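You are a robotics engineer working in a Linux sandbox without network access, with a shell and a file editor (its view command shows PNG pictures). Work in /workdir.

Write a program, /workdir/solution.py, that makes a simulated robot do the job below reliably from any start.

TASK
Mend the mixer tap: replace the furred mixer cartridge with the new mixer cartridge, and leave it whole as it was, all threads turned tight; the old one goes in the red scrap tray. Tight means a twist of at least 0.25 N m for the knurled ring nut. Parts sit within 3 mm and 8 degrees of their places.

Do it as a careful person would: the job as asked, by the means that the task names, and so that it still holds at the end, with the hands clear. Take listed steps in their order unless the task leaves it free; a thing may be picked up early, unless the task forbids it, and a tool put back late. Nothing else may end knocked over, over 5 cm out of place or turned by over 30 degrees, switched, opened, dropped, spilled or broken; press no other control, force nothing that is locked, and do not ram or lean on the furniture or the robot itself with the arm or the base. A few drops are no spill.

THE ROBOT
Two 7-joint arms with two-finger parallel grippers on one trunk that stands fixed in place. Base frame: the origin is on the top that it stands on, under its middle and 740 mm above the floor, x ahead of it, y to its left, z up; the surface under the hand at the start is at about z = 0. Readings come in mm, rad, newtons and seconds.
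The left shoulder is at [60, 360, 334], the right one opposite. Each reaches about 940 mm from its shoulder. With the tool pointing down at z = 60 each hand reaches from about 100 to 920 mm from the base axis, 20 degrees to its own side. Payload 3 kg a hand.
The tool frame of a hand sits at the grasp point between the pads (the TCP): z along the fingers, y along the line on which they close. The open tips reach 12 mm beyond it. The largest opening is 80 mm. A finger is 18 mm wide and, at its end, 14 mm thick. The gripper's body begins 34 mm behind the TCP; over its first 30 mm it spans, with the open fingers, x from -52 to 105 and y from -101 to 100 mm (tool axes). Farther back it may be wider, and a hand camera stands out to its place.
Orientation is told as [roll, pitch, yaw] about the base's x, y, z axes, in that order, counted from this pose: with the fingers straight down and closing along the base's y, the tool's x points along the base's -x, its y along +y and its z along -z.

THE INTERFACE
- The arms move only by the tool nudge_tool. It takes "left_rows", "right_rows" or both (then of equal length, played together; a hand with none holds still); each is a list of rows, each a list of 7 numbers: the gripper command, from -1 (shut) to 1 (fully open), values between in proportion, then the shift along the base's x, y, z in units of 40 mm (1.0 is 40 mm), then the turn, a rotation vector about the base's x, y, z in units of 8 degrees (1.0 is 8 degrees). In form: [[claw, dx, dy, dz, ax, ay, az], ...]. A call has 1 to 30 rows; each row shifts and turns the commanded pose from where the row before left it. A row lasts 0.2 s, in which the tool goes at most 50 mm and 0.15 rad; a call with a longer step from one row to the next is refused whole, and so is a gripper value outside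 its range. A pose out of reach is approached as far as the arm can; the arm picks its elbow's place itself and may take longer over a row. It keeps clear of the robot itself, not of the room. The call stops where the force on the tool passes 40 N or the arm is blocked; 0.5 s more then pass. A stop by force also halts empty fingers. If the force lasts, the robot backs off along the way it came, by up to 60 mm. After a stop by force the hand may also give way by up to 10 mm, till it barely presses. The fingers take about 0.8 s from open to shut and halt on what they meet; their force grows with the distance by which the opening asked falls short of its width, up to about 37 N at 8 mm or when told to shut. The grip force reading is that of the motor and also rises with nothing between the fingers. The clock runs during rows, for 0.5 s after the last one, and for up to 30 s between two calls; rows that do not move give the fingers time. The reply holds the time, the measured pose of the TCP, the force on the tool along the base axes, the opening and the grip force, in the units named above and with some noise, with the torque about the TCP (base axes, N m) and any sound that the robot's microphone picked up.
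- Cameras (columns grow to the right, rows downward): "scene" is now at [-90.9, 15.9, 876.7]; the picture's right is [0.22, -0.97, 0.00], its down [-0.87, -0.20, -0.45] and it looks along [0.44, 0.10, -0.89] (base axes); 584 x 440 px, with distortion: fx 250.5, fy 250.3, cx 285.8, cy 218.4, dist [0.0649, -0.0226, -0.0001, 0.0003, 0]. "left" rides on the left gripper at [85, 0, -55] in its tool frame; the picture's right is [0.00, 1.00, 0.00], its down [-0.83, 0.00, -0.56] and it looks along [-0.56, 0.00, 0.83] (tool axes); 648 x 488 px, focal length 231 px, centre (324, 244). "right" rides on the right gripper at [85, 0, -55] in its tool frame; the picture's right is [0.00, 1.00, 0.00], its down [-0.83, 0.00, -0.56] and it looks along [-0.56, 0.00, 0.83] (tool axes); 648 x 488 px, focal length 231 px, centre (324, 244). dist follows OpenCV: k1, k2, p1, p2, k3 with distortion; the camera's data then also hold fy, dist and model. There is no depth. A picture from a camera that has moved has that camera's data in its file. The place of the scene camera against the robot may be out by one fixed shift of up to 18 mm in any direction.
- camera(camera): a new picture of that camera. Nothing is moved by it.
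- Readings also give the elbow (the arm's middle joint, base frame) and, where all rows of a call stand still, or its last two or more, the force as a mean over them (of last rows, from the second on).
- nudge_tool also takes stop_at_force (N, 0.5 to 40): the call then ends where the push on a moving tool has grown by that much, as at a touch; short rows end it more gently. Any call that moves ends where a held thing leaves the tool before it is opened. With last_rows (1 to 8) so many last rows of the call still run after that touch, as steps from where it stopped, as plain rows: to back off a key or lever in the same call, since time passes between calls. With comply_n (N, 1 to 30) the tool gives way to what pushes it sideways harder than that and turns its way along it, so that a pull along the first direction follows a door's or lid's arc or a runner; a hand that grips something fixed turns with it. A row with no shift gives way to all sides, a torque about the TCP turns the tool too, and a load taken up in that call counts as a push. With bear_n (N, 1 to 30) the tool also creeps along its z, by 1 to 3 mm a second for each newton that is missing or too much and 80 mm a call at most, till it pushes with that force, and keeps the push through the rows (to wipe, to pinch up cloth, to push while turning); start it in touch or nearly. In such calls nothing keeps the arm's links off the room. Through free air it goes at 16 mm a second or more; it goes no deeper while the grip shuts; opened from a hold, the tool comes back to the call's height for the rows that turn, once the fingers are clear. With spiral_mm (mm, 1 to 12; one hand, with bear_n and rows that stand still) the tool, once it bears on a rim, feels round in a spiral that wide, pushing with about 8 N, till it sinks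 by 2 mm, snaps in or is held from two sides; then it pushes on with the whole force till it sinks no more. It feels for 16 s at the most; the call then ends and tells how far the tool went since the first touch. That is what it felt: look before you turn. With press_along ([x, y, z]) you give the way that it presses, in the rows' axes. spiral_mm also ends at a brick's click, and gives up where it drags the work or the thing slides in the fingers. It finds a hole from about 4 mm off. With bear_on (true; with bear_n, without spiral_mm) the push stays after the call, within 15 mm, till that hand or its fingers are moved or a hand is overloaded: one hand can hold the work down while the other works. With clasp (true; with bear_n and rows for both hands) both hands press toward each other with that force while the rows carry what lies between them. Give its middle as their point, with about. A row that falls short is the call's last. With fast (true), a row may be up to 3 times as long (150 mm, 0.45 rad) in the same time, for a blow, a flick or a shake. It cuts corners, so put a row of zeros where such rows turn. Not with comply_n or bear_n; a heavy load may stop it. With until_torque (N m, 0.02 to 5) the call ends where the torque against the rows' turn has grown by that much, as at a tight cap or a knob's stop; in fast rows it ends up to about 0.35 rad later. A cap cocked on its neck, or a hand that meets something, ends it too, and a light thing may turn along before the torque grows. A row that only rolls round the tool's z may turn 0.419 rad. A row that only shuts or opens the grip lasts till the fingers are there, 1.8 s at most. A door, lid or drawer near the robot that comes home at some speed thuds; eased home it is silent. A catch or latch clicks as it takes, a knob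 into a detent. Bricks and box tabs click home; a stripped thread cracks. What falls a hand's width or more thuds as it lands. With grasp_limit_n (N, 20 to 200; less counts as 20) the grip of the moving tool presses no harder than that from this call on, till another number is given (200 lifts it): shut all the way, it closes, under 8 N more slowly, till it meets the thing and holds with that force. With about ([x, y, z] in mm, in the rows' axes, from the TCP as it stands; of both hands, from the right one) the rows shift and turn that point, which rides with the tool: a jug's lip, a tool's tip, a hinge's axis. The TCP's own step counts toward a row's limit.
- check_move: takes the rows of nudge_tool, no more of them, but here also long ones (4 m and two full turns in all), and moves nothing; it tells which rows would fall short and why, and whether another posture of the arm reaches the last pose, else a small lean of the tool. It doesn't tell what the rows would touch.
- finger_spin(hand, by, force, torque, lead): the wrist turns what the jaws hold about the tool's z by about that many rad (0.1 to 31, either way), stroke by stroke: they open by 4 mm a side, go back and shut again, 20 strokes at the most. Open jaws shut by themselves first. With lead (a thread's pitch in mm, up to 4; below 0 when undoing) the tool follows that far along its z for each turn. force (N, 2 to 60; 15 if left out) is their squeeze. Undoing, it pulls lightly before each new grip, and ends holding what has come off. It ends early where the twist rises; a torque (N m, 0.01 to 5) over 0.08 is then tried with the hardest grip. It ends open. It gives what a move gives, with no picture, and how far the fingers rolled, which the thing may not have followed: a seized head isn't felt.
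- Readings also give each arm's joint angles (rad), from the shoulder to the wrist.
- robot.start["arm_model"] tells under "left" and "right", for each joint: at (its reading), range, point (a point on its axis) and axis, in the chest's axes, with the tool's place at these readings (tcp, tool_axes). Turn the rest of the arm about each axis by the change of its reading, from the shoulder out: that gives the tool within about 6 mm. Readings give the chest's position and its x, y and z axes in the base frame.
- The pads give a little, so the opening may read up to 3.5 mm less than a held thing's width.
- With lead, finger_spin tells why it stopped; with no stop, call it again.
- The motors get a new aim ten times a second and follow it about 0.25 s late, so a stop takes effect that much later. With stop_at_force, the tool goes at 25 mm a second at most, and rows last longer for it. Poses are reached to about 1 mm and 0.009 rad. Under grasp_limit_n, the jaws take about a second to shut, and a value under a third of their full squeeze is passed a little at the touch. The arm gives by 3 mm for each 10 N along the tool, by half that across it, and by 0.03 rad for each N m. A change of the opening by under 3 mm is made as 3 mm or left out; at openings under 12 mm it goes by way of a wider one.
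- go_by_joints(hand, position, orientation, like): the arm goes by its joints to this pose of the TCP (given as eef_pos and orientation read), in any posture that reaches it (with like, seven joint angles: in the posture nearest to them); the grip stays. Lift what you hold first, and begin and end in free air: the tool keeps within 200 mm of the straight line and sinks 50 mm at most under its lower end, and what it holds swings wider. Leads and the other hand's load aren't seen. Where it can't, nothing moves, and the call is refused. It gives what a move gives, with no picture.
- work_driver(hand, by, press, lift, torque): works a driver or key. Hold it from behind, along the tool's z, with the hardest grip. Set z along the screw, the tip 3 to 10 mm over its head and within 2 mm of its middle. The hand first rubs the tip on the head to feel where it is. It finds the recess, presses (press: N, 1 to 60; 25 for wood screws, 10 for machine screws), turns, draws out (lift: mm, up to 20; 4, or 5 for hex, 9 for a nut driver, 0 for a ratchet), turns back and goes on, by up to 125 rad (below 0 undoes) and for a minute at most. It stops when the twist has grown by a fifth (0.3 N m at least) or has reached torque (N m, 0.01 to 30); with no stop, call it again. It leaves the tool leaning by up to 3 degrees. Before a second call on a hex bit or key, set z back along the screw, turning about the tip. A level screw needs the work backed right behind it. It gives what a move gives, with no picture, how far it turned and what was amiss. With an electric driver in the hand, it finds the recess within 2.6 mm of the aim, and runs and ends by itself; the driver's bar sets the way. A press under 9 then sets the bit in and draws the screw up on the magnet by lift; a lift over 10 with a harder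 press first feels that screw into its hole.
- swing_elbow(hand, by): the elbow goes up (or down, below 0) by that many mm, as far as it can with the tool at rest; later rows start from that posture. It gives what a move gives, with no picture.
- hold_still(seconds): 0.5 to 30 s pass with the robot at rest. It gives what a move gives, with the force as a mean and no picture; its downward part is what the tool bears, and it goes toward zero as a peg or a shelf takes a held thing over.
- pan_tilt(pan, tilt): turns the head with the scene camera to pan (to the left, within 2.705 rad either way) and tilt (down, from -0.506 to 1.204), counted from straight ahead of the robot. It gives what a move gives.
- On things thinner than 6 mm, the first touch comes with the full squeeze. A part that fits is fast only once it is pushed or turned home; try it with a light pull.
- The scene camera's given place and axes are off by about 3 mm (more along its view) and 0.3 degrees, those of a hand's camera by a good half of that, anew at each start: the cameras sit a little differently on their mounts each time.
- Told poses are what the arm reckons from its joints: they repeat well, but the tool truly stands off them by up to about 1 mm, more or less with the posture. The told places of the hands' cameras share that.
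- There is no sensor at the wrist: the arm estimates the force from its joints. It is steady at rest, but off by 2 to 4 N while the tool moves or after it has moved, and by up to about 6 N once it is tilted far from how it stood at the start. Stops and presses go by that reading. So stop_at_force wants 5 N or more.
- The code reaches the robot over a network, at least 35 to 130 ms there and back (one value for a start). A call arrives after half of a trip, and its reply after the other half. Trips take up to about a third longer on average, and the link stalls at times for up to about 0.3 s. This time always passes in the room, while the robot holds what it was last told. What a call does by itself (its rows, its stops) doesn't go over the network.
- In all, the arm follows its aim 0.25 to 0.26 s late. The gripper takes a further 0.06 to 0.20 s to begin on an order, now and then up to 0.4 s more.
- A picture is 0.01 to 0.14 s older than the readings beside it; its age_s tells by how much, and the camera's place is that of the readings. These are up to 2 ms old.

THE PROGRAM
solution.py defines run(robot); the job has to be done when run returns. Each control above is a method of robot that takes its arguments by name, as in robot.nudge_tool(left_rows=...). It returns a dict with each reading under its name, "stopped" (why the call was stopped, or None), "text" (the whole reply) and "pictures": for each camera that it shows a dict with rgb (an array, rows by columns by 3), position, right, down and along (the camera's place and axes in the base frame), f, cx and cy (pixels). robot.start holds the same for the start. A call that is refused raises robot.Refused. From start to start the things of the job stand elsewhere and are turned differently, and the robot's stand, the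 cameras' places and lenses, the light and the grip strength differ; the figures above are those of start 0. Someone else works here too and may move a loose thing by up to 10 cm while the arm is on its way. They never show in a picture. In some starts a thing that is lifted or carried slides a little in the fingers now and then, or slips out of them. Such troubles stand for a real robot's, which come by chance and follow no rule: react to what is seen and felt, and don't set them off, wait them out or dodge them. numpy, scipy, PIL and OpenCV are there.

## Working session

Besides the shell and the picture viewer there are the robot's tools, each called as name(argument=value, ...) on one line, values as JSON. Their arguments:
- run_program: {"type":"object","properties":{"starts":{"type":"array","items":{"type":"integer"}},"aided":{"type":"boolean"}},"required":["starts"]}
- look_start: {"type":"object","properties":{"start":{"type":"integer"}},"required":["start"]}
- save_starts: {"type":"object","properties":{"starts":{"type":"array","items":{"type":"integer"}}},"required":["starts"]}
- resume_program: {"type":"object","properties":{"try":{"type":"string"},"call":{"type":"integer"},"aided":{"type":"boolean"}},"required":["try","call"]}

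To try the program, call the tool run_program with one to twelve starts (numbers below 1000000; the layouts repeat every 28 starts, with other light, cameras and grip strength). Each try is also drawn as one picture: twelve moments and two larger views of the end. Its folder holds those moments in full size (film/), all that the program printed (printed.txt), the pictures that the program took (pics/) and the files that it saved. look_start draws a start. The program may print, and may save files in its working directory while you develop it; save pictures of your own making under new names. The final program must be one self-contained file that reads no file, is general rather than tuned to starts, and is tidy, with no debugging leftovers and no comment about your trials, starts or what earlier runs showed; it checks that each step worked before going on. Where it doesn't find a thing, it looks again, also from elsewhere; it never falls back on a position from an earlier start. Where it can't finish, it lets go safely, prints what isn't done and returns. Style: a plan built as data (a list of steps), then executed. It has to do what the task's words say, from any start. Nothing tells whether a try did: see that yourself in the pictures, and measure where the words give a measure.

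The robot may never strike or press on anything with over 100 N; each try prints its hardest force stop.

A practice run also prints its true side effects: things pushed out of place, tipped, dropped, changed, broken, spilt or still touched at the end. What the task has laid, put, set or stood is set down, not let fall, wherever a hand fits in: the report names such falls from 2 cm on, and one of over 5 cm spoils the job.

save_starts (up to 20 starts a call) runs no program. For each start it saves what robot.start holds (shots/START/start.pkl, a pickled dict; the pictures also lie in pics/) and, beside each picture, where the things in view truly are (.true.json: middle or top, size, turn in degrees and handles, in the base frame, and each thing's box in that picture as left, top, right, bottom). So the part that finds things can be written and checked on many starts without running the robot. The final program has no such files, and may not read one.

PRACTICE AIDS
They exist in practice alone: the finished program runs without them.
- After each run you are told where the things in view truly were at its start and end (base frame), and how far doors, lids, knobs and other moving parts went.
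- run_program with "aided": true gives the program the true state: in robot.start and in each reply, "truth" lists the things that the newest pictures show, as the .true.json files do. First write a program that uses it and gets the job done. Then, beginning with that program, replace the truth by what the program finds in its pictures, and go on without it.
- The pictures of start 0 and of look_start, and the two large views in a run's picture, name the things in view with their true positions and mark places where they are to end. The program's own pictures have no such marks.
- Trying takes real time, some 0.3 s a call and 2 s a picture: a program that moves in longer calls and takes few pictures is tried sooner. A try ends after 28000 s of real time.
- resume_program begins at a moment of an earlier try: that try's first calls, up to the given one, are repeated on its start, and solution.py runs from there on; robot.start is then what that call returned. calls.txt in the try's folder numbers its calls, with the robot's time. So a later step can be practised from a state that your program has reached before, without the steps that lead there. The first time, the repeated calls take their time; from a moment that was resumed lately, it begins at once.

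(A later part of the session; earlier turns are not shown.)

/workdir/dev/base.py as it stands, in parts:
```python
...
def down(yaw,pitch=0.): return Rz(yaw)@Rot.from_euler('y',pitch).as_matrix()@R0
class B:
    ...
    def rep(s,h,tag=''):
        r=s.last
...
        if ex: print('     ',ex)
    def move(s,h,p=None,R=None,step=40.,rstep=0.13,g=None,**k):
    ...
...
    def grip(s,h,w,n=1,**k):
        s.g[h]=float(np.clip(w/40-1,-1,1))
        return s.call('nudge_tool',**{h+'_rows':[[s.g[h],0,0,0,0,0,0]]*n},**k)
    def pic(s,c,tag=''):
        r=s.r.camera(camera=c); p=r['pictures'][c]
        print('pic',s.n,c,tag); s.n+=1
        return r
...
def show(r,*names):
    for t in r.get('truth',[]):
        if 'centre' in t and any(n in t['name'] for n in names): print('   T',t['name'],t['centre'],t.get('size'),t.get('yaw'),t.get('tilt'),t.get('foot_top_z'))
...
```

resume_program(try="015_start9", call=218, aided=true)

```text
start 9: the program ran to its end; ended at 526 s after 62 calls; force stops 2, the hardest at 48 N; side effects: none; picture: runs/016_start9/film.png
truly, at the start (base frame, mm): mixer tap middle [202.0, 72.0, 53.0], turned -109.0 degrees; new mixer cartridge middle [259.0, 291.0, 44.0], turned -79.0 degrees; tap lever middle [201.0, 73.0, 150.0], turned -109.0 degrees; chrome shroud middle [228.0, 64.0, 109.0], turned -109.0 degrees; red scrap tray top [268.0, -136.0, 4.0], turned -94.0 degrees; leaflet middle [467.0, 129.0, 133.0], turned -93.0 degrees; grey spares tray middle [261.0, 291.0, 6.0], turned -79.0 degrees
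truly, at the end (base frame, mm): mixer tap middle [201.0, 76.0, 53.0], turned -112.0 degrees; new mixer cartridge middle [226.0, 66.0, 114.0], turned -116.0 degrees; tap lever middle [484.0, -284.0, 18.0], turned -136.0 degrees; knurled ring nut middle [227.0, 66.0, 108.0], turned -128.0 degrees; chrome shroud middle [227.0, 66.0, 109.0], turned -109.0 degrees; furred mixer cartridge middle [267.0, -125.0, 44.0], turned -109.0 degrees; red scrap tray top [268.0, -136.0, 4.0], turned -94.0 degrees; red scrap tray middle [268.0, -136.0, 15.0], turned -94.0 degrees; grey spares tray middle [261.0, 291.0, 6.0], turned -79.0 degrees; leaflet middle [570.0, 125.0, 133.0], turned -70.0 degrees
 -0.002, -0.454] F [-3.3, -11.3, 21.3] M [-0.04, -0.01, -0.03] w 0.0 gf 28.5 stop 
push t 499.8 p [227.5, 65.5, 166.0] o [-0.004, -0.002, -0.454] F [-3.9, -13.8, 26.3] M [-0.04, 0.01, -0.06] w 0.0 gf 28.0 stop 
pic 6 right 
   T stop ring [430.0, -281.0, 5.0] [24.0, 24.0, 10.0] -107.0 0 [0.0, 10.0]
open t 501.9 p [227.4, 65.5, 166.0] o [-0.004, -0.002, -0.454] F [-0.3, 0.1, 0.7] M [0.08, -0.12, -0.11] w 40.0 gf 0.1 stop 
pic 7 right 
   T mixer tap [201.0, 76.0, 53.0] [150.0, 185.0, 105.0] -112.0 0 [0.0, 105.0]
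   T new mixer cartridge [226.0, 66.0, 114.0] [35.0, 38.0, 79.0] -116.0 0 [75.0, 154.0]
   T stop ring [430.0, -281.0, 5.0] [24.0, 24.0, 10.0] -107.0 0 [0.0, 10.0]
 t 510.5 p [505.4, -283.2, 39.2] o [-0.047, -0.01, -0.642] F [1.0, 0.6, 1.5] M [0.1, -0.07, -0.14] w 69.9 gf 0.0 stop stopped in row 4 (right hand): the force on the tool passed its limit at 48 N (the readings are from after the
grip t 512.1 p [506.0, -282.4, 40.2] o [-0.03, -0.012, -0.641] F [1.6, 1.6, 6.5] M [0.08, -0.11, -0.11] w 0.0 gf 25.6 stop 
 t 518.1 p [227.1, 66.5, 179.9] o [0.017, 0.005, -0.433] F [1.0, 0.6, 2.6] M [0.08, -0.01, -0.01] w 0.0 gf 25.9 stop 
pic 8 right 
   T new mixer cartridge [226.0, 66.0, 114.0] [35.0, 38.0, 79.0] -116.0 0 [75.0, 154.0]
   T tap lever [484.0, -284.0, 18.0] [48.0, 104.0, 36.0] -136.0 0 [0.0, 36.0]
touch t 520.6 p [227.0, 66.4, 166.2] o [0.017, 0.005, -0.433] F [0.2, -0.9, 1.2] M [0.22, -0.14, -0.08] w 0.0 gf 25.8 stop stopped in row 9 (right hand): the force on the tool changed by as much as was asked; the commanded pose now l
pic 9 right 
   T tap lever [484.0, -284.0, 18.0] [48.0, 104.0, 36.0] -136.0 0 [0.0, 36.0]
push t 521.4 p [227.0, 66.4, 166.1] o [0.017, 0.003, -0.433] F [-0.4, -3.2, 5.4] M [0.19, -0.1, -0.1] w 0.0 gf 25.6 stop 
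push t 522.2 p [227.0, 66.4, 166.1] o [0.016, 0.003, -0.433] F [-1.3, -5.4, 9.9] M [0.09, -0.08, -0.08] w 0.0 gf 25.4 stop 
push t 523.0 p [227.0, 66.4, 166.1] o [0.014, 0.004, -0.433] F [-2.0, -8.0, 14.6] M [0.08, -0.07, -0.08] w 0.0 gf 26.1 stop 
pic 10 right 
   T tap lever [484.0, -284.0, 18.0] [48.0, 104.0, 36.0] -136.0 0 [0.0, 36.0]
open t 525.6 p [226.9, 66.3, 167.1] o [0.012, 0.004, -0.433] F [0.3, 0.8, 0.8] M [0.07, -0.13, -0.12] w 69.7 gf 0.1 stop 
pic 11 right 
   T mixer tap [201.0, 76.0, 53.0] [150.0, 185.0, 105.0] -112.0 0 [0.0, 105.0]
   T new mixer cartridge [226.0, 66.0, 114.0] [35.0, 38.0, 79.0] -116.0 0 [75.0, 154.0]
   T tap lever [484.0, -284.0, 18.0] [48.0, 104.0, 36.0] -136.0 0 [0.0, 36.0]
```

```bash
cd /workdir; cat runs/016_start9/printed.txt | grep -v '^pic' | cut -c1-140 | sed 's/ M \[[^]]*\]//' | head -50
```

```text
 t 453.8 p [227.5, 65.7, 199.8] o [-0.002, -0.002, -0.335] F [-0.3, 0.9, 0.0] w 71.8 gf 0.0 stop 
 t 460.3 p [430.7, -188.7, 26.7] o [-0.002, -0.002, -0.333] F [-0.2, 0.5, 1.9] w 74.9 gf 0.0 stop 
grip t 462.0 p [430.7, -188.7, 26.7] o [-0.002, -0.002, -0.333] F [0.0, 0.6, 2.0] w 54.6 gf 35.4 stop 
 t 468.6 p [227.0, 66.0, 149.8] o [-0.002, -0.002, -0.333] F [-0.2, -0.6, 0.6] w 54.6 gf 36.2 stop 
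   T new mixer cartridge [226.0, 66.0, 114.0] [35.0, 38.0, 79.0] -116.0 0 [75.0, 154.0]
   T chrome shroud [227.0, 66.0, 139.0] [55.0, 55.0, 31.0] -109.0 0 [123.0, 154.0]
touch t 472.8 p [227.6, 65.8, 121.1] o [-0.004, -0.002, -0.333] F [0.1, -0.6, 1.0] w 54.6 gf 35.5 stop stopped in row 
   T chrome shroud [227.0, 66.0, 110.0] [55.0, 55.0, 31.0] -109.0 0 [94.0, 125.0]
push t 473.6 p [227.7, 66.0, 121.1] o [-0.002, -0.002, -0.333] F [-0.3, -1.5, 4.4] w 54.6 gf 36.0 stop 
push t 474.4 p [227.7, 66.2, 121.0] o [-0.004, -0.003, -0.333] F [-0.9, -2.7, 7.8] w 54.6 gf 35.7 stop 
push t 475.1 p [227.7, 66.3, 121.0] o [-0.004, -0.003, -0.333] F [-1.6, -4.2, 11.0] w 54.6 gf 35.9 stop 
push t 475.9 p [227.6, 66.3, 120.9] o [-0.002, -0.002, -0.333] F [-1.5, -2.5, 13.4] w 54.6 gf 35.8 stop 
push t 476.6 p [227.4, 65.9, 119.7] o [-0.004, -0.003, -0.333] F [-2.8, -6.4, 17.6] w 54.6 gf 36.2 stop 
      ['heard: snap']
push t 477.5 p [227.4, 65.9, 119.7] o [-0.003, -0.004, -0.332] F [-3.1, -8.2, 20.9] w 54.6 gf 35.9 stop 
   T chrome shroud [227.0, 66.0, 109.0] [55.0, 55.0, 31.0] -109.0 0 [93.0, 124.0]
open t 478.9 p [227.3, 65.8, 119.6] o [-0.002, -0.004, -0.333] F [0.1, -0.6, 0.5] w 74.6 gf 0.0 stop 
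   T mixer tap [201.0, 76.0, 53.0] [150.0, 185.0, 105.0] -112.0 0 [0.0, 105.0]
   T new mixer cartridge [226.0, 66.0, 114.0] [35.0, 38.0, 79.0] -116.0 0 [75.0, 154.0]
   T chrome shroud [227.0, 66.0, 109.0] [55.0, 55.0, 31.0] -109.0 0 [93.0, 124.0]
 t 487.2 p [432.8, -279.5, 24.4] o [0.023, -0.017, -0.326] F [-9.4, -3.8, 33.3] w 39.0 gf 0.2 stop 
grip t 488.4 p [437.0, -275.7, 24.8] o [0.024, -0.021, -0.33] F [1.7, 8.4, 33.1] w 0.0 gf 28.1 stop 
 t 494.7 p [227.2, 65.5, 167.3] o [0.0, 0.0, -0.456] F [0.5, -0.5, -0.6] w 0.0 gf 28.2 stop 
   T new mixer cartridge [226.0, 66.0, 114.0] [35.0, 38.0, 79.0] -116.0 0 [75.0, 154.0]
   T stop ring [430.0, -281.0, 5.0] [24.0, 24.0, 10.0] -107.0 0 [0.0, 10.0]
touch t 495.9 p [227.5, 65.4, 166.2] o [0.0, 0.0, -0.453] F [0.0, 0.0, 0.0] w 0.0 gf 27.7 stop stopped in row 3 (righ
   T stop ring [430.0, -281.0, 5.0] [24.0, 24.0, 10.0] -107.0 0 [0.0, 10.0]
push t 496.7 p [227.4, 65.4, 166.0] o [0.0, 0.0, -0.453] F [-0.1, -2.0, 4.0] w 0.0 gf 27.8 stop 
push t 497.5 p [227.4, 65.4, 166.0] o [-0.002, -0.002, -0.453] F [-1.1, -4.8, 8.6] w 0.0 gf 28.1 stop 
push t 498.2 p [227.4, 65.5, 166.0] o [-0.002, -0.002, -0.453] F [-2.0, -7.2, 13.2] w 0.0 gf 28.3 stop 
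push t 499.0 p [227.4, 65.5, 166.0] o [-0.004, -0.002, -0.454] F [-3.3, -11.3, 21.3] w 0.0 gf 28.5 stop 
push t 499.8 p [227.5, 65.5, 166.0] o [-0.004, -0.002, -0.454] F [-3.9, -13.8, 26.3] w 0.0 gf 28.0 stop 
   T stop ring [430.0, -281.0, 5.0] [24.0, 24.0, 10.0] -107.0 0 [0.0, 10.0]
open t 501.9 p [227.4, 65.5, 166.0] o [-0.004, -0.002, -0.454] F [-0.3, 0.1, 0.7] w 40.0 gf 0.1 stop 
   T mixer tap [201.0, 76.0, 53.0] [150.0, 185.0, 105.0] -112.0 0 [0.0, 105.0]
   T new mixer cartridge [226.0, 66.0, 114.0] [35.0, 38.0, 79.0] -116.0 0 [75.0, 154.0]
   T stop ring [430.0, -281.0, 5.0] [24.0, 24.0, 10.0] -107.0 0 [0.0, 10.0]
 t 510.5 p [505.4, -283.2, 39.2] o [-0.047, -0.01, -0.642] F [1.0, 0.6, 1.5] w 69.9 gf 0.0 stop stopped in row 4 (righ
grip t 512.1 p [506.0, -282.4, 40.2] o [-0.03, -0.012, -0.641] F [1.6, 1.6, 6.5] w 0.0 gf 25.6 stop 
 t 518.1 p [227.1, 66.5, 179.9] o [0.017, 0.005, -0.433] F [1.0, 0.6, 2.6] w 0.0 gf 25.9 stop 
   T new mixer cartridge [226.0, 66.0, 114.0] [35.0, 38.0, 79.0] -116.0 0 [75.0, 154.0]
   T tap lever [484.0, -284.0, 18.0] [48.0, 104.0, 36.0] -136.0 0 [0.0, 36.0]
touch t 520.6 p [227.0, 66.4, 166.2] o [0.017, 0.005, -0.433] F [0.2, -0.9, 1.2] w 0.0 gf 25.8 stop stopped in row 9 
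   T tap lever [484.0, -284.0, 18.0] [48.0, 104.0, 36.0] -136.0 0 [0.0, 36.0]
push t 521.4 p [227.0, 66.4, 166.1] o [0.017, 0.003, -0.433] F [-0.4, -3.2, 5.4] w 0.0 gf 25.6 stop 
push t 522.2 p [227.0, 66.4, 166.1] o [0.016, 0.003, -0.433] F [-1.3, -5.4, 9.9] w 0.0 gf 25.4 stop 
push t 523.0 p [227.0, 66.4, 166.1] o [0.014, 0.004, -0.433] F [-2.0, -8.0, 14.6] w 0.0 gf 26.1 stop 
   T tap lever [484.0, -284.0, 18.0] [48.0, 104.0, 36.0] -136.0 0 [0.0, 36.0]
open t 525.6 p [226.9, 66.3, 167.1] o [0.012, 0.004, -0.433] F [0.3, 0.8, 0.8] w 69.7 gf 0.1 stop 
   T mixer tap [201.0, 76.0, 53.0] [150.0, 185.0, 105.0] -112.0 0 [0.0, 105.0]
```

```bash
cd /workdir; tail -1 runs/016_start9/calls.txt; cat > dev/e12.py <<'E'
np.set_printoptions(precision=3,suppress=True,linewidth=150)
def run(robot):
    b=B(robot); b.g['right']=.8
    h='right'
    c=np.array([227.2,65.6]); R=down(np.radians(-19))
    def fetch(P,z,w,R):
        b.grip(h,w); b.move(h,[*P,200],R); b.move(h,[*P,z+50],R); b.pic(h); b.move(h,[*P,z],R,step=5,stop_at_force=8); b.rep(h); b.grip(h,0); b.rep(h,'grip')
        b.move(h,[*P,200],R)
        if b.last[h+'_grip_width']<5: raise RuntimeError('missed')
    def fit(R,z0,z1,name,fmax,w):
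        b.move(h,[*c,200],R); b.move(h,[*c,z0],R,step=5); b.rep(h); r=b.pic(h); show(r,name,'new')
        b.move(h,[*c,z1],R,step=2,stop_at_force=7); b.rep(h,'touch'); r=b.pic(h); show(r,name)
        for i in range(20):
            F=np.array(b.last[h+'_contact_force'])
            r=b.rel(h,[.1*F[0],.1*F[1],-1.2]); b.rep(h,'push')
            if r[h+'_contact_force'][2]>fmax: break
        r=b.pic(h); show(r,name)
        b.grip(h,w); b.rep(h,'open'); b.move(h,[*c,200]); r=b.pic(h); show(r,name,'mixer tap','new')
    fetch([430.2,-281],13,40,down(np.radians(44))); fit(down(np.radians(35)),168,130,'stop ring',24,40)
    a=np.radians(-136-90); P=np.array([484,-284])-27.8*np.array([np.cos(a),np.sin(a)])
    fetch(P,20,70,down(np.radians(-46))); fit(down(np.radians(-25)),180,145,'lever',12,70)
E
cat dev/kin.py dev/base.py dev/e12.py > solution.py
```

```text
280 526.4 s camera
```

resume_program(try="016_start9", call=280, aided=true)

```text
start 9: the program ran to its end; ended at 582 s after 44 calls; force stops 1, the hardest at 48 N; side effects: none; picture: runs/017_start9/film.png
truly, at the start (base frame, mm): mixer tap middle [202.0, 72.0, 53.0], turned -109.0 degrees; new mixer cartridge middle [259.0, 291.0, 44.0], turned -79.0 degrees; tap lever middle [201.0, 73.0, 150.0], turned -109.0 degrees; chrome shroud middle [228.0, 64.0, 109.0], turned -109.0 degrees; red scrap tray top [268.0, -136.0, 4.0], turned -94.0 degrees; leaflet middle [467.0, 129.0, 133.0], turned -93.0 degrees; grey spares tray middle [261.0, 291.0, 6.0], turned -79.0 degrees
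truly, at the end (base frame, mm): mixer tap middle [201.0, 76.0, 53.0], turned -112.0 degrees; tap lever middle [202.0, 78.0, 150.0], turned -116.0 degrees; chrome shroud middle [227.0, 66.0, 109.0], turned -109.0 degrees; furred mixer cartridge middle [267.0, -125.0, 44.0], turned -109.0 degrees; red scrap tray top [268.0, -136.0, 4.0], turned -94.0 degrees; red scrap tray middle [268.0, -136.0, 15.0], turned -94.0 degrees; grey spares tray middle [261.0, 291.0, 6.0], turned -79.0 degrees; leaflet middle [570.0, 125.0, 133.0], turned -70.0 degrees
8, 66.2, 139.3] o [0.002, -0.007, 0.612] F [0.9, -1.5, 20.0] M [-0.07, -0.01, 0.01] w 22.9 gf 36.6 stop 
push t 551.6 p [227.8, 66.3, 139.2] o [0.002, -0.009, 0.611] F [1.1, -2.5, 22.8] M [0.01, 0.0, 0.01] w 22.9 gf 35.8 stop 
push t 552.4 p [228.0, 66.4, 139.1] o [0.002, -0.007, 0.613] F [-1.5, -4.3, 27.6] M [-0.03, 0.06, 0.02] w 22.9 gf 36.0 stop 
pic 3 right 
   T stop ring [228.0, 66.0, 132.0] [24.0, 24.0, 10.0] -116.0 0 [127.0, 137.0]
open t 554.0 p [227.7, 66.1, 139.1] o [0.001, -0.005, 0.61] F [1.0, 1.0, -0.1] M [-0.02, -0.06, -0.1] w 39.8 gf 0.1 stop 
pic 4 right 
   T mixer tap [201.0, 76.0, 53.0] [150.0, 185.0, 105.0] -112.0 0 [0.0, 105.0]
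   T new mixer cartridge [226.0, 66.0, 114.0] [35.0, 38.0, 79.0] -116.0 0 [75.0, 154.0]
   T stop ring [228.0, 66.0, 132.0] [24.0, 24.0, 10.0] -116.0 0 [127.0, 137.0]
pic 5 right 
 t 564.9 p [503.3, -304.6, 20.2] o [-0.002, 0.002, -0.801] F [0.3, 0.2, 1.2] M [0.07, -0.1, 0.0] w 69.7 gf 0.1 stop 
grip t 566.5 p [503.3, -304.6, 20.2] o [0.0, 0.002, -0.801] F [0.8, 0.5, 1.4] M [0.07, -0.07, 0.0] w 47.6 gf 36.2 stop 
 t 572.5 p [227.3, 64.6, 181.1] o [0.005, 0.002, -0.438] F [0.5, 0.9, -0.3] M [-0.06, -0.03, 0.09] w 47.6 gf 36.3 stop 
pic 6 right 
   T tap lever [201.0, 77.0, 178.0] [48.0, 104.0, 36.0] -115.0 0 [160.0, 196.0]
touch t 576.5 p [227.7, 65.3, 153.4] o [0.003, 0.002, -0.436] F [0.3, 0.2, -0.2] M [-0.01, -0.13, 0.04] w 47.6 gf 36.1 stop stopped in row 16 (right hand): the force on the tool changed by as much as was asked; the commanded pose now 
pic 7 right 
   T tap lever [202.0, 78.0, 151.0] [48.0, 104.0, 36.0] -115.0 0 [133.0, 169.0]
push t 577.3 p [227.8, 65.4, 153.4] o [0.003, 0.002, -0.436] F [-0.2, -0.7, 2.9] M [-0.04, -0.1, 0.05] w 47.6 gf 36.3 stop 
push t 578.1 p [227.8, 65.5, 153.4] o [0.005, 0.002, -0.436] F [-0.4, 0.6, 5.7] M [-0.02, -0.08, 0.04] w 47.6 gf 36.6 stop 
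push t 578.8 p [227.8, 65.5, 153.3] o [0.007, 0.001, -0.438] F [1.4, -1.1, 9.4] M [-0.04, -0.1, 0.05] w 47.6 gf 36.1 stop 
push t 579.6 p [227.9, 65.7, 153.3] o [0.005, 0.002, -0.436] F [-1.7, -3.0, 14.3] M [-0.05, -0.07, 0.03] w 47.6 gf 36.2 stop 
pic 8 right 
   T tap lever [202.0, 78.0, 151.0] [48.0, 104.0, 36.0] -115.0 0 [133.0, 169.0]
open t 581.1 p [227.9, 65.6, 153.3] o [0.004, 0.002, -0.436] F [0.2, -0.2, 0.7] M [0.08, -0.11, 0.05] w 69.7 gf 0.0 stop 
pic 9 right 
   T mixer tap [201.0, 76.0, 53.0] [150.0, 185.0, 105.0] -112.0 0 [0.0, 105.0]
   T tap lever [202.0, 78.0, 150.0] [48.0, 104.0, 36.0] -116.0 2 [130.0, 170.0]
```

```bash
cd /workdir; cat runs/017_start9/printed.txt | grep -v '^pic' | cut -c1-130 | sed 's/ M \[[^]]*\]//; s/ o \[[^]]*\]//' | head -40
```

```text
 t 534.5 p [430.3, -281.4, 12.5] F [1.3, 0.1, 1.5] w 39.8 gf 0.1 stop 
grip t 535.7 p [430.2, -281.3, 12.4] F [1.3, 0.0, 1.3] w 22.9 gf 35.6 stop 
 t 542.1 p [227.2, 65.1, 167.5] F [0.1, -0.4, 0.3] w 22.9 gf 36.6 stop 
   T new mixer cartridge [226.0, 66.0, 114.0] [35.0, 38.0, 79.0] -116.0 0 [75.0, 154.0]
   T stop ring [227.0, 65.0, 160.0] [24.0, 24.0, 10.0] -116.0 0 [155.0, 165.0]
touch t 546.2 p [227.6, 65.7, 139.4] F [0.5, 0.5, 0.4] w 22.9 gf 35.6 stop stopped 
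   T stop ring [227.0, 66.0, 132.0] [24.0, 24.0, 10.0] -116.0 0 [127.0, 137.0]
push t 547.0 p [227.6, 65.9, 139.3] F [0.6, 0.0, 3.1] w 22.9 gf 36.0 stop 
push t 547.8 p [227.7, 66.1, 139.3] F [0.2, -1.0, 6.4] w 22.9 gf 35.9 stop 
push t 548.6 p [227.8, 66.1, 139.3] F [-0.4, 0.5, 8.9] w 22.9 gf 36.2 stop 
push t 549.3 p [227.8, 66.2, 139.3] F [-1.4, -2.4, 15.7] w 22.9 gf 36.4 stop 
push t 550.1 p [227.8, 66.2, 139.3] F [-1.6, -3.8, 19.1] w 22.9 gf 35.8 stop 
push t 550.9 p [227.8, 66.2, 139.3] F [0.9, -1.5, 20.0] w 22.9 gf 36.6 stop 
push t 551.6 p [227.8, 66.3, 139.2] F [1.1, -2.5, 22.8] w 22.9 gf 35.8 stop 
push t 552.4 p [228.0, 66.4, 139.1] F [-1.5, -4.3, 27.6] w 22.9 gf 36.0 stop 
   T stop ring [228.0, 66.0, 132.0] [24.0, 24.0, 10.0] -116.0 0 [127.0, 137.0]
open t 554.0 p [227.7, 66.1, 139.1] F [1.0, 1.0, -0.1] w 39.8 gf 0.1 stop 
   T mixer tap [201.0, 76.0, 53.0] [150.0, 185.0, 105.0] -112.0 0 [0.0, 105.0]
   T new mixer cartridge [226.0, 66.0, 114.0] [35.0, 38.0, 79.0] -116.0 0 [75.0, 154.0]
   T stop ring [228.0, 66.0, 132.0] [24.0, 24.0, 10.0] -116.0 0 [127.0, 137.0]
 t 564.9 p [503.3, -304.6, 20.2] F [0.3, 0.2, 1.2] w 69.7 gf 0.1 stop 
grip t 566.5 p [503.3, -304.6, 20.2] F [0.8, 0.5, 1.4] w 47.6 gf 36.2 stop 
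 t 572.5 p [227.3, 64.6, 181.1] F [0.5, 0.9, -0.3] w 47.6 gf 36.3 stop 
   T tap lever [201.0, 77.0, 178.0] [48.0, 104.0, 36.0] -115.0 0 [160.0, 196.0]
touch t 576.5 p [227.7, 65.3, 153.4] F [0.3, 0.2, -0.2] w 47.6 gf 36.1 stop stoppe
   T tap lever [202.0, 78.0, 151.0] [48.0, 104.0, 36.0] -115.0 0 [133.0, 169.0]
push t 577.3 p [227.8, 65.4, 153.4] F [-0.2, -0.7, 2.9] w 47.6 gf 36.3 stop 
push t 578.1 p [227.8, 65.5, 153.4] F [-0.4, 0.6, 5.7] w 47.6 gf 36.6 stop 
push t 578.8 p [227.8, 65.5, 153.3] F [1.4, -1.1, 9.4] w 47.6 gf 36.1 stop 
push t 579.6 p [227.9, 65.7, 153.3] F [-1.7, -3.0, 14.3] w 47.6 gf 36.2 stop 
   T tap lever [202.0, 78.0, 151.0] [48.0, 104.0, 36.0] -115.0 0 [133.0, 169.0]
open t 581.1 p [227.9, 65.6, 153.3] F [0.2, -0.2, 0.7] w 69.7 gf 0.0 stop 
   T mixer tap [201.0, 76.0, 53.0] [150.0, 185.0, 105.0] -112.0 0 [0.0, 105.0]
   T tap lever [202.0, 78.0, 150.0] [48.0, 104.0, 36.0] -116.0 2 [130.0, 170.0]
```

```bash
cd /workdir; ls; ls dev runs; cat dev/kin.py; cat dev/base.py
```

```text
dev
m0.png
m1.png
pics
runs
shots
solution.py
start0
summ.py
dev:
base.py
e1.py
e10.py
e11.py
e12.py
e2.py
e3.py
e4.py
e5.py
e6.py
e7.py
e8.py
e9.py
kin.py
mont.py
t1.py
t2.py
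t3.py

runs:
002_start1
004_start9
005_start9
006_start9
007_start9
008_start9
009_start9
010_start9
011_start9
012_start9
013_start9
014_start9
015_start9
016_start9
017_start9
import numpy as np
from scipy.spatial.transform import Rotation as Rot
UP,OFF,FORE,WR,TOOL=316.,82.5,384.,88.,207.
LIM=np.array([[-2.86234, 2.86234], [-1.72788, 1.72788], [-2.86234, 2.86234], [0.10472, 3.03687], [-2.86234, 2.86234], [-0.57596, 3.12414], [-3.64774, 2.07694]])
SH={'left':np.array([60,360,334.]),'right':np.array([60,-360,334.])}
def rot(ax,a):
    a=np.asarray(a,float); c,s=np.cos(a),np.sin(a); R=np.zeros(a.shape+(3,3))
    i,j=(ax+1)%3,(ax+2)%3
    R[...,ax,ax]=1; R[...,i,i]=c; R[...,j,j]=c; R[...,i,j]=-s; R[...,j,i]=s
    return R
LINK=np.array([[0,0,0],[0,0,0],[OFF,0,UP],[-OFF,0,FORE],[0,0,0],[-WR,0,0],[0,0,TOOL]])
def frames(h,q):
    q=np.atleast_2d(q); m=-1 if h=='left' else 1
    R=np.eye(3); p=SH[h]+np.zeros((len(q),3)); Rs=[];ps=[]
    for k in range(7):
        R=R@(rot(1,q[:,k]) if k%2 else rot(2,m*q[:,k]))
        p=p+R@LINK[k]; Rs.append(R); ps.append(p)
    return np.stack(Rs,1),np.stack(ps,1)
def ang(a,b,n): return np.arctan2((np.cross(a,b)*n).sum(-1),(a*b).sum(-1))
def ik(h,p,R,q7=None):
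    m=-1 if h=='left' else 1
    if q7 is None: q7=np.arange(LIM[6,0],LIM[6,1],0.03)
    R6=R@rot(2,-m*q7); z=R[:,2]; a6=R6[:,:,1]
    W=p-TOOL*z+WR*R6[:,:,0]-SH[h]; d=np.linalg.norm(W,axis=1); v=W/d[:,None]
    a,b=np.hypot(UP,OFF),np.hypot(FORE,OFF); da,db=np.arctan2(OFF,UP),np.arctan2(OFF,FORE)
    out=[]
    with np.errstate(invalid='ignore'):
        psi=np.arccos((a*a+d*d-b*b)/(2*a*d))+da; phi=np.arccos((b*b+d*d-a*a)/(2*b*d))+db
        vx,vz=(v*R6[:,:,0]).sum(1),v@z
        for s in (1,-1):
            q6=np.arctan2(-vx,vz)+s*np.arccos(np.cos(phi)/np.hypot(vx,vz))
            a5=np.cos(q6)[:,None]*z-np.sin(q6)[:,None]*R6[:,:,0]
            e=(v*np.cos(phi)[:,None]-a5)/np.sin(phi)[:,None]
            a3=v*np.cos(psi)[:,None]+e*np.sin(psi)[:,None]; a4=np.cross(e,v)
            for t in (1,-1):
                q1=np.arctan2(t*a3[:,1],t*a3[:,0]); q2=t*np.arccos(a3[:,2])
                a2=np.stack([-np.sin(q1),np.cos(q1),0*q1],1)
                out.append(np.stack([m*q1,q2,m*ang(a2,a4,a3),psi+phi,m*ang(a4,a6,a5),(q6+1.5)%(2*np.pi)-1.5,q7],1))
    Q=np.concatenate(out)
    return Q[(Q>LIM[:,0]).all(1)&(Q<LIM[:,1]).all(1)]
def margin(Q): return np.minimum(Q-LIM[:,0],LIM[:,1]-Q)
def chain(a,b,r,n): return [(*(np.array(a)+(np.array(b,float)-a)*t),r) for t in np.linspace(0,1,n)]
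BALLS={0:chain((0,0,0),(0,-75,0),56,3)+chain((0,-40,-70),(0,0,-150),58,2),
 1:chain((0,0,0),(0,75,0),56,3)+chain((0,45,70),(0,0,160),58,3),
 2:chain((-82.5,0,-110),(-40,30,-30),56,3)+chain((0,0,0),(0,58,0),55,2),
 3:chain((82.5,-58,-384),(0,0,-290),56,4)+[(0,0,-230,56)],
 4:chain((0,10,-190),(0,80,-120),48,3)+chain((0,85,-70),(0,80,0),46,2)+[(0,35,0,50)],
 5:chain((88,-8,0),(0,0,0),50,3)+[(0,0,-38,45),(0,0,45,45)],
 6:[(0,0,-122,46)]+chain((0,-72,-75),(0,72,-75),33,5)+chain((0,-80,-54),(0,80,-54),22,6)+[(50,0,-75,22),(85,0,-58,26)]}
def balls(h,q):
    Rs,ps=frames(h,q); m=np.array([1,-1 if h=='left' else 1,1]); C=[];r=[]
    for k,B in BALLS.items():
        B=np.array(B,float); C.append(ps[:,k,None]+np.einsum('nij,bj->nbi',Rs[:,k],B[:,:3]*m)); r.append(B[:,3])
    return np.concatenate(C,1),np.concatenate(r)
import numpy as np, cv2, pickle
from scipy.spatial.transform import Rotation as Rot
R0=np.diag([-1.,1.,-1.])
def ori2R(o): return Rot.from_euler('xyz',o).as_matrix()@R0
def R2ori(R): return Rot.from_matrix(R@R0).as_euler('xyz')
def Rz(a): return Rot.from_euler('z',a).as_matrix()
def down(yaw,pitch=0.): return Rz(yaw)@Rot.from_euler('y',pitch).as_matrix()@R0
class B:
    def __init__(s,robot):
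        s.r=robot; s.last=robot.start; s.g={'left':1.,'right':1.}; s.n=0
    def pose(s,h): return np.array(s.last[h+'_eef_pos'],float),ori2R(s.last[h+'_orientation'])
    def call(s,name,**k):
        r=getattr(s.r,name)(**k)
        if 'left_eef_pos' in r: s.last=r
        return r
    def rep(s,h,tag=''):
        r=s.last
        print(tag,'t',r['t'],'p',r[h+'_eef_pos'],'o',r[h+'_orientation'],'F',r[h+'_contact_force'],'M',r[h+'_moment'],'w',r[h+'_grip_width'],'gf',r[h+'_finger_force'],'stop',(r['stopped'] or '')[:110],flush=True)
        ex=[l for l in r['text'].split('\n') if not l.startswith(('t:','left_','right_','chest','head','pictures','left joints allow','right joints allow','stops so far','stopped in row'))]
        if ex: print('     ',ex)
    def move(s,h,p=None,R=None,step=40.,rstep=0.13,g=None,**k):
        if not hasattr(s,'cmd'): s.cmd={x:s.pose(x) for x in ('left','right')}
        p0,Rc=s.cmd[h]
        if g is not None: s.g[h]=g
        d=np.zeros(3) if p is None else np.array(p,float)-p0
        w=np.zeros(3) if R is None else Rot.from_matrix(R@Rc.T).as_rotvec()
        n=int(max(1,np.ceil(np.linalg.norm(d)/step),np.ceil(np.linalg.norm(w)/rstep)))
        rows=[[s.g[h],*(d/n/40),*(w/n/np.radians(8))]]*n
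        for i in range(0,n,30):
            r=s.call('nudge_tool',**{h+'_rows':[[float(x) for x in q] for q in rows[i:i+30]]},**k)
            if r['stopped']: break
        s.cmd[h]=(p0+d,Rot.from_rotvec(w).as_matrix()@Rc)
        if r['stopped']:
            if "row's line" in r['stopped']: s.cmd[h]=(p0+d*((s.pose(h)[0]-p0)@d/(d@d)),s.cmd[h][1])
            else: s.cmd[h]=s.pose(h)
        if not r['stopped'] and p is not None and not k and np.linalg.norm(s.pose(h)[0]-p)>12:
            s.rep(h,'SHORT'); raise RuntimeError('short')
        return r
    def rel(s,h,d,**k): return s.move(h,s.cmd[h][0]+np.array(d,float),**k)
    def grip(s,h,w,n=1,**k):
        s.g[h]=float(np.clip(w/40-1,-1,1))
        return s.call('nudge_tool',**{h+'_rows':[[s.g[h],0,0,0,0,0,0]]*n},**k)
    def pic(s,c,tag=''):
        r=s.r.camera(camera=c); p=r['pictures'][c]
        print('pic',s.n,c,tag); s.n+=1
        return r
def truth(r):
    return {t['name']:t for t in r.get('truth',[]) if 'centre' in t}

def show(r,*names):
    for t in r.get('truth',[]):
        if 'centre' in t and any(n in t['name'] for n in names): print('   T',t['name'],t['centre'],t.get('size'),t.get('yaw'),t.get('tilt'),t.get('foot_top_z'))
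def proj(p,X):
    X=np.asarray(X,float)-p['position']; z=X@p['along']; x=X@p['right']/z; y=X@p['down']/z
    if 'dist' in p:
        k=p['dist']; r2=x*x+y*y; f=1+k[0]*r2+k[1]*r2**2+k[4]*r2**3
        x,y=x*f+2*k[2]*x*y+k[3]*(r2+2*x*x),y*f+k[2]*(r2+2*y*y)+2*k[3]*x*y
    return np.stack([p['cx']+p['f']*x,p['cy']+p.get('fy',p['f'])*y],-1),z
```

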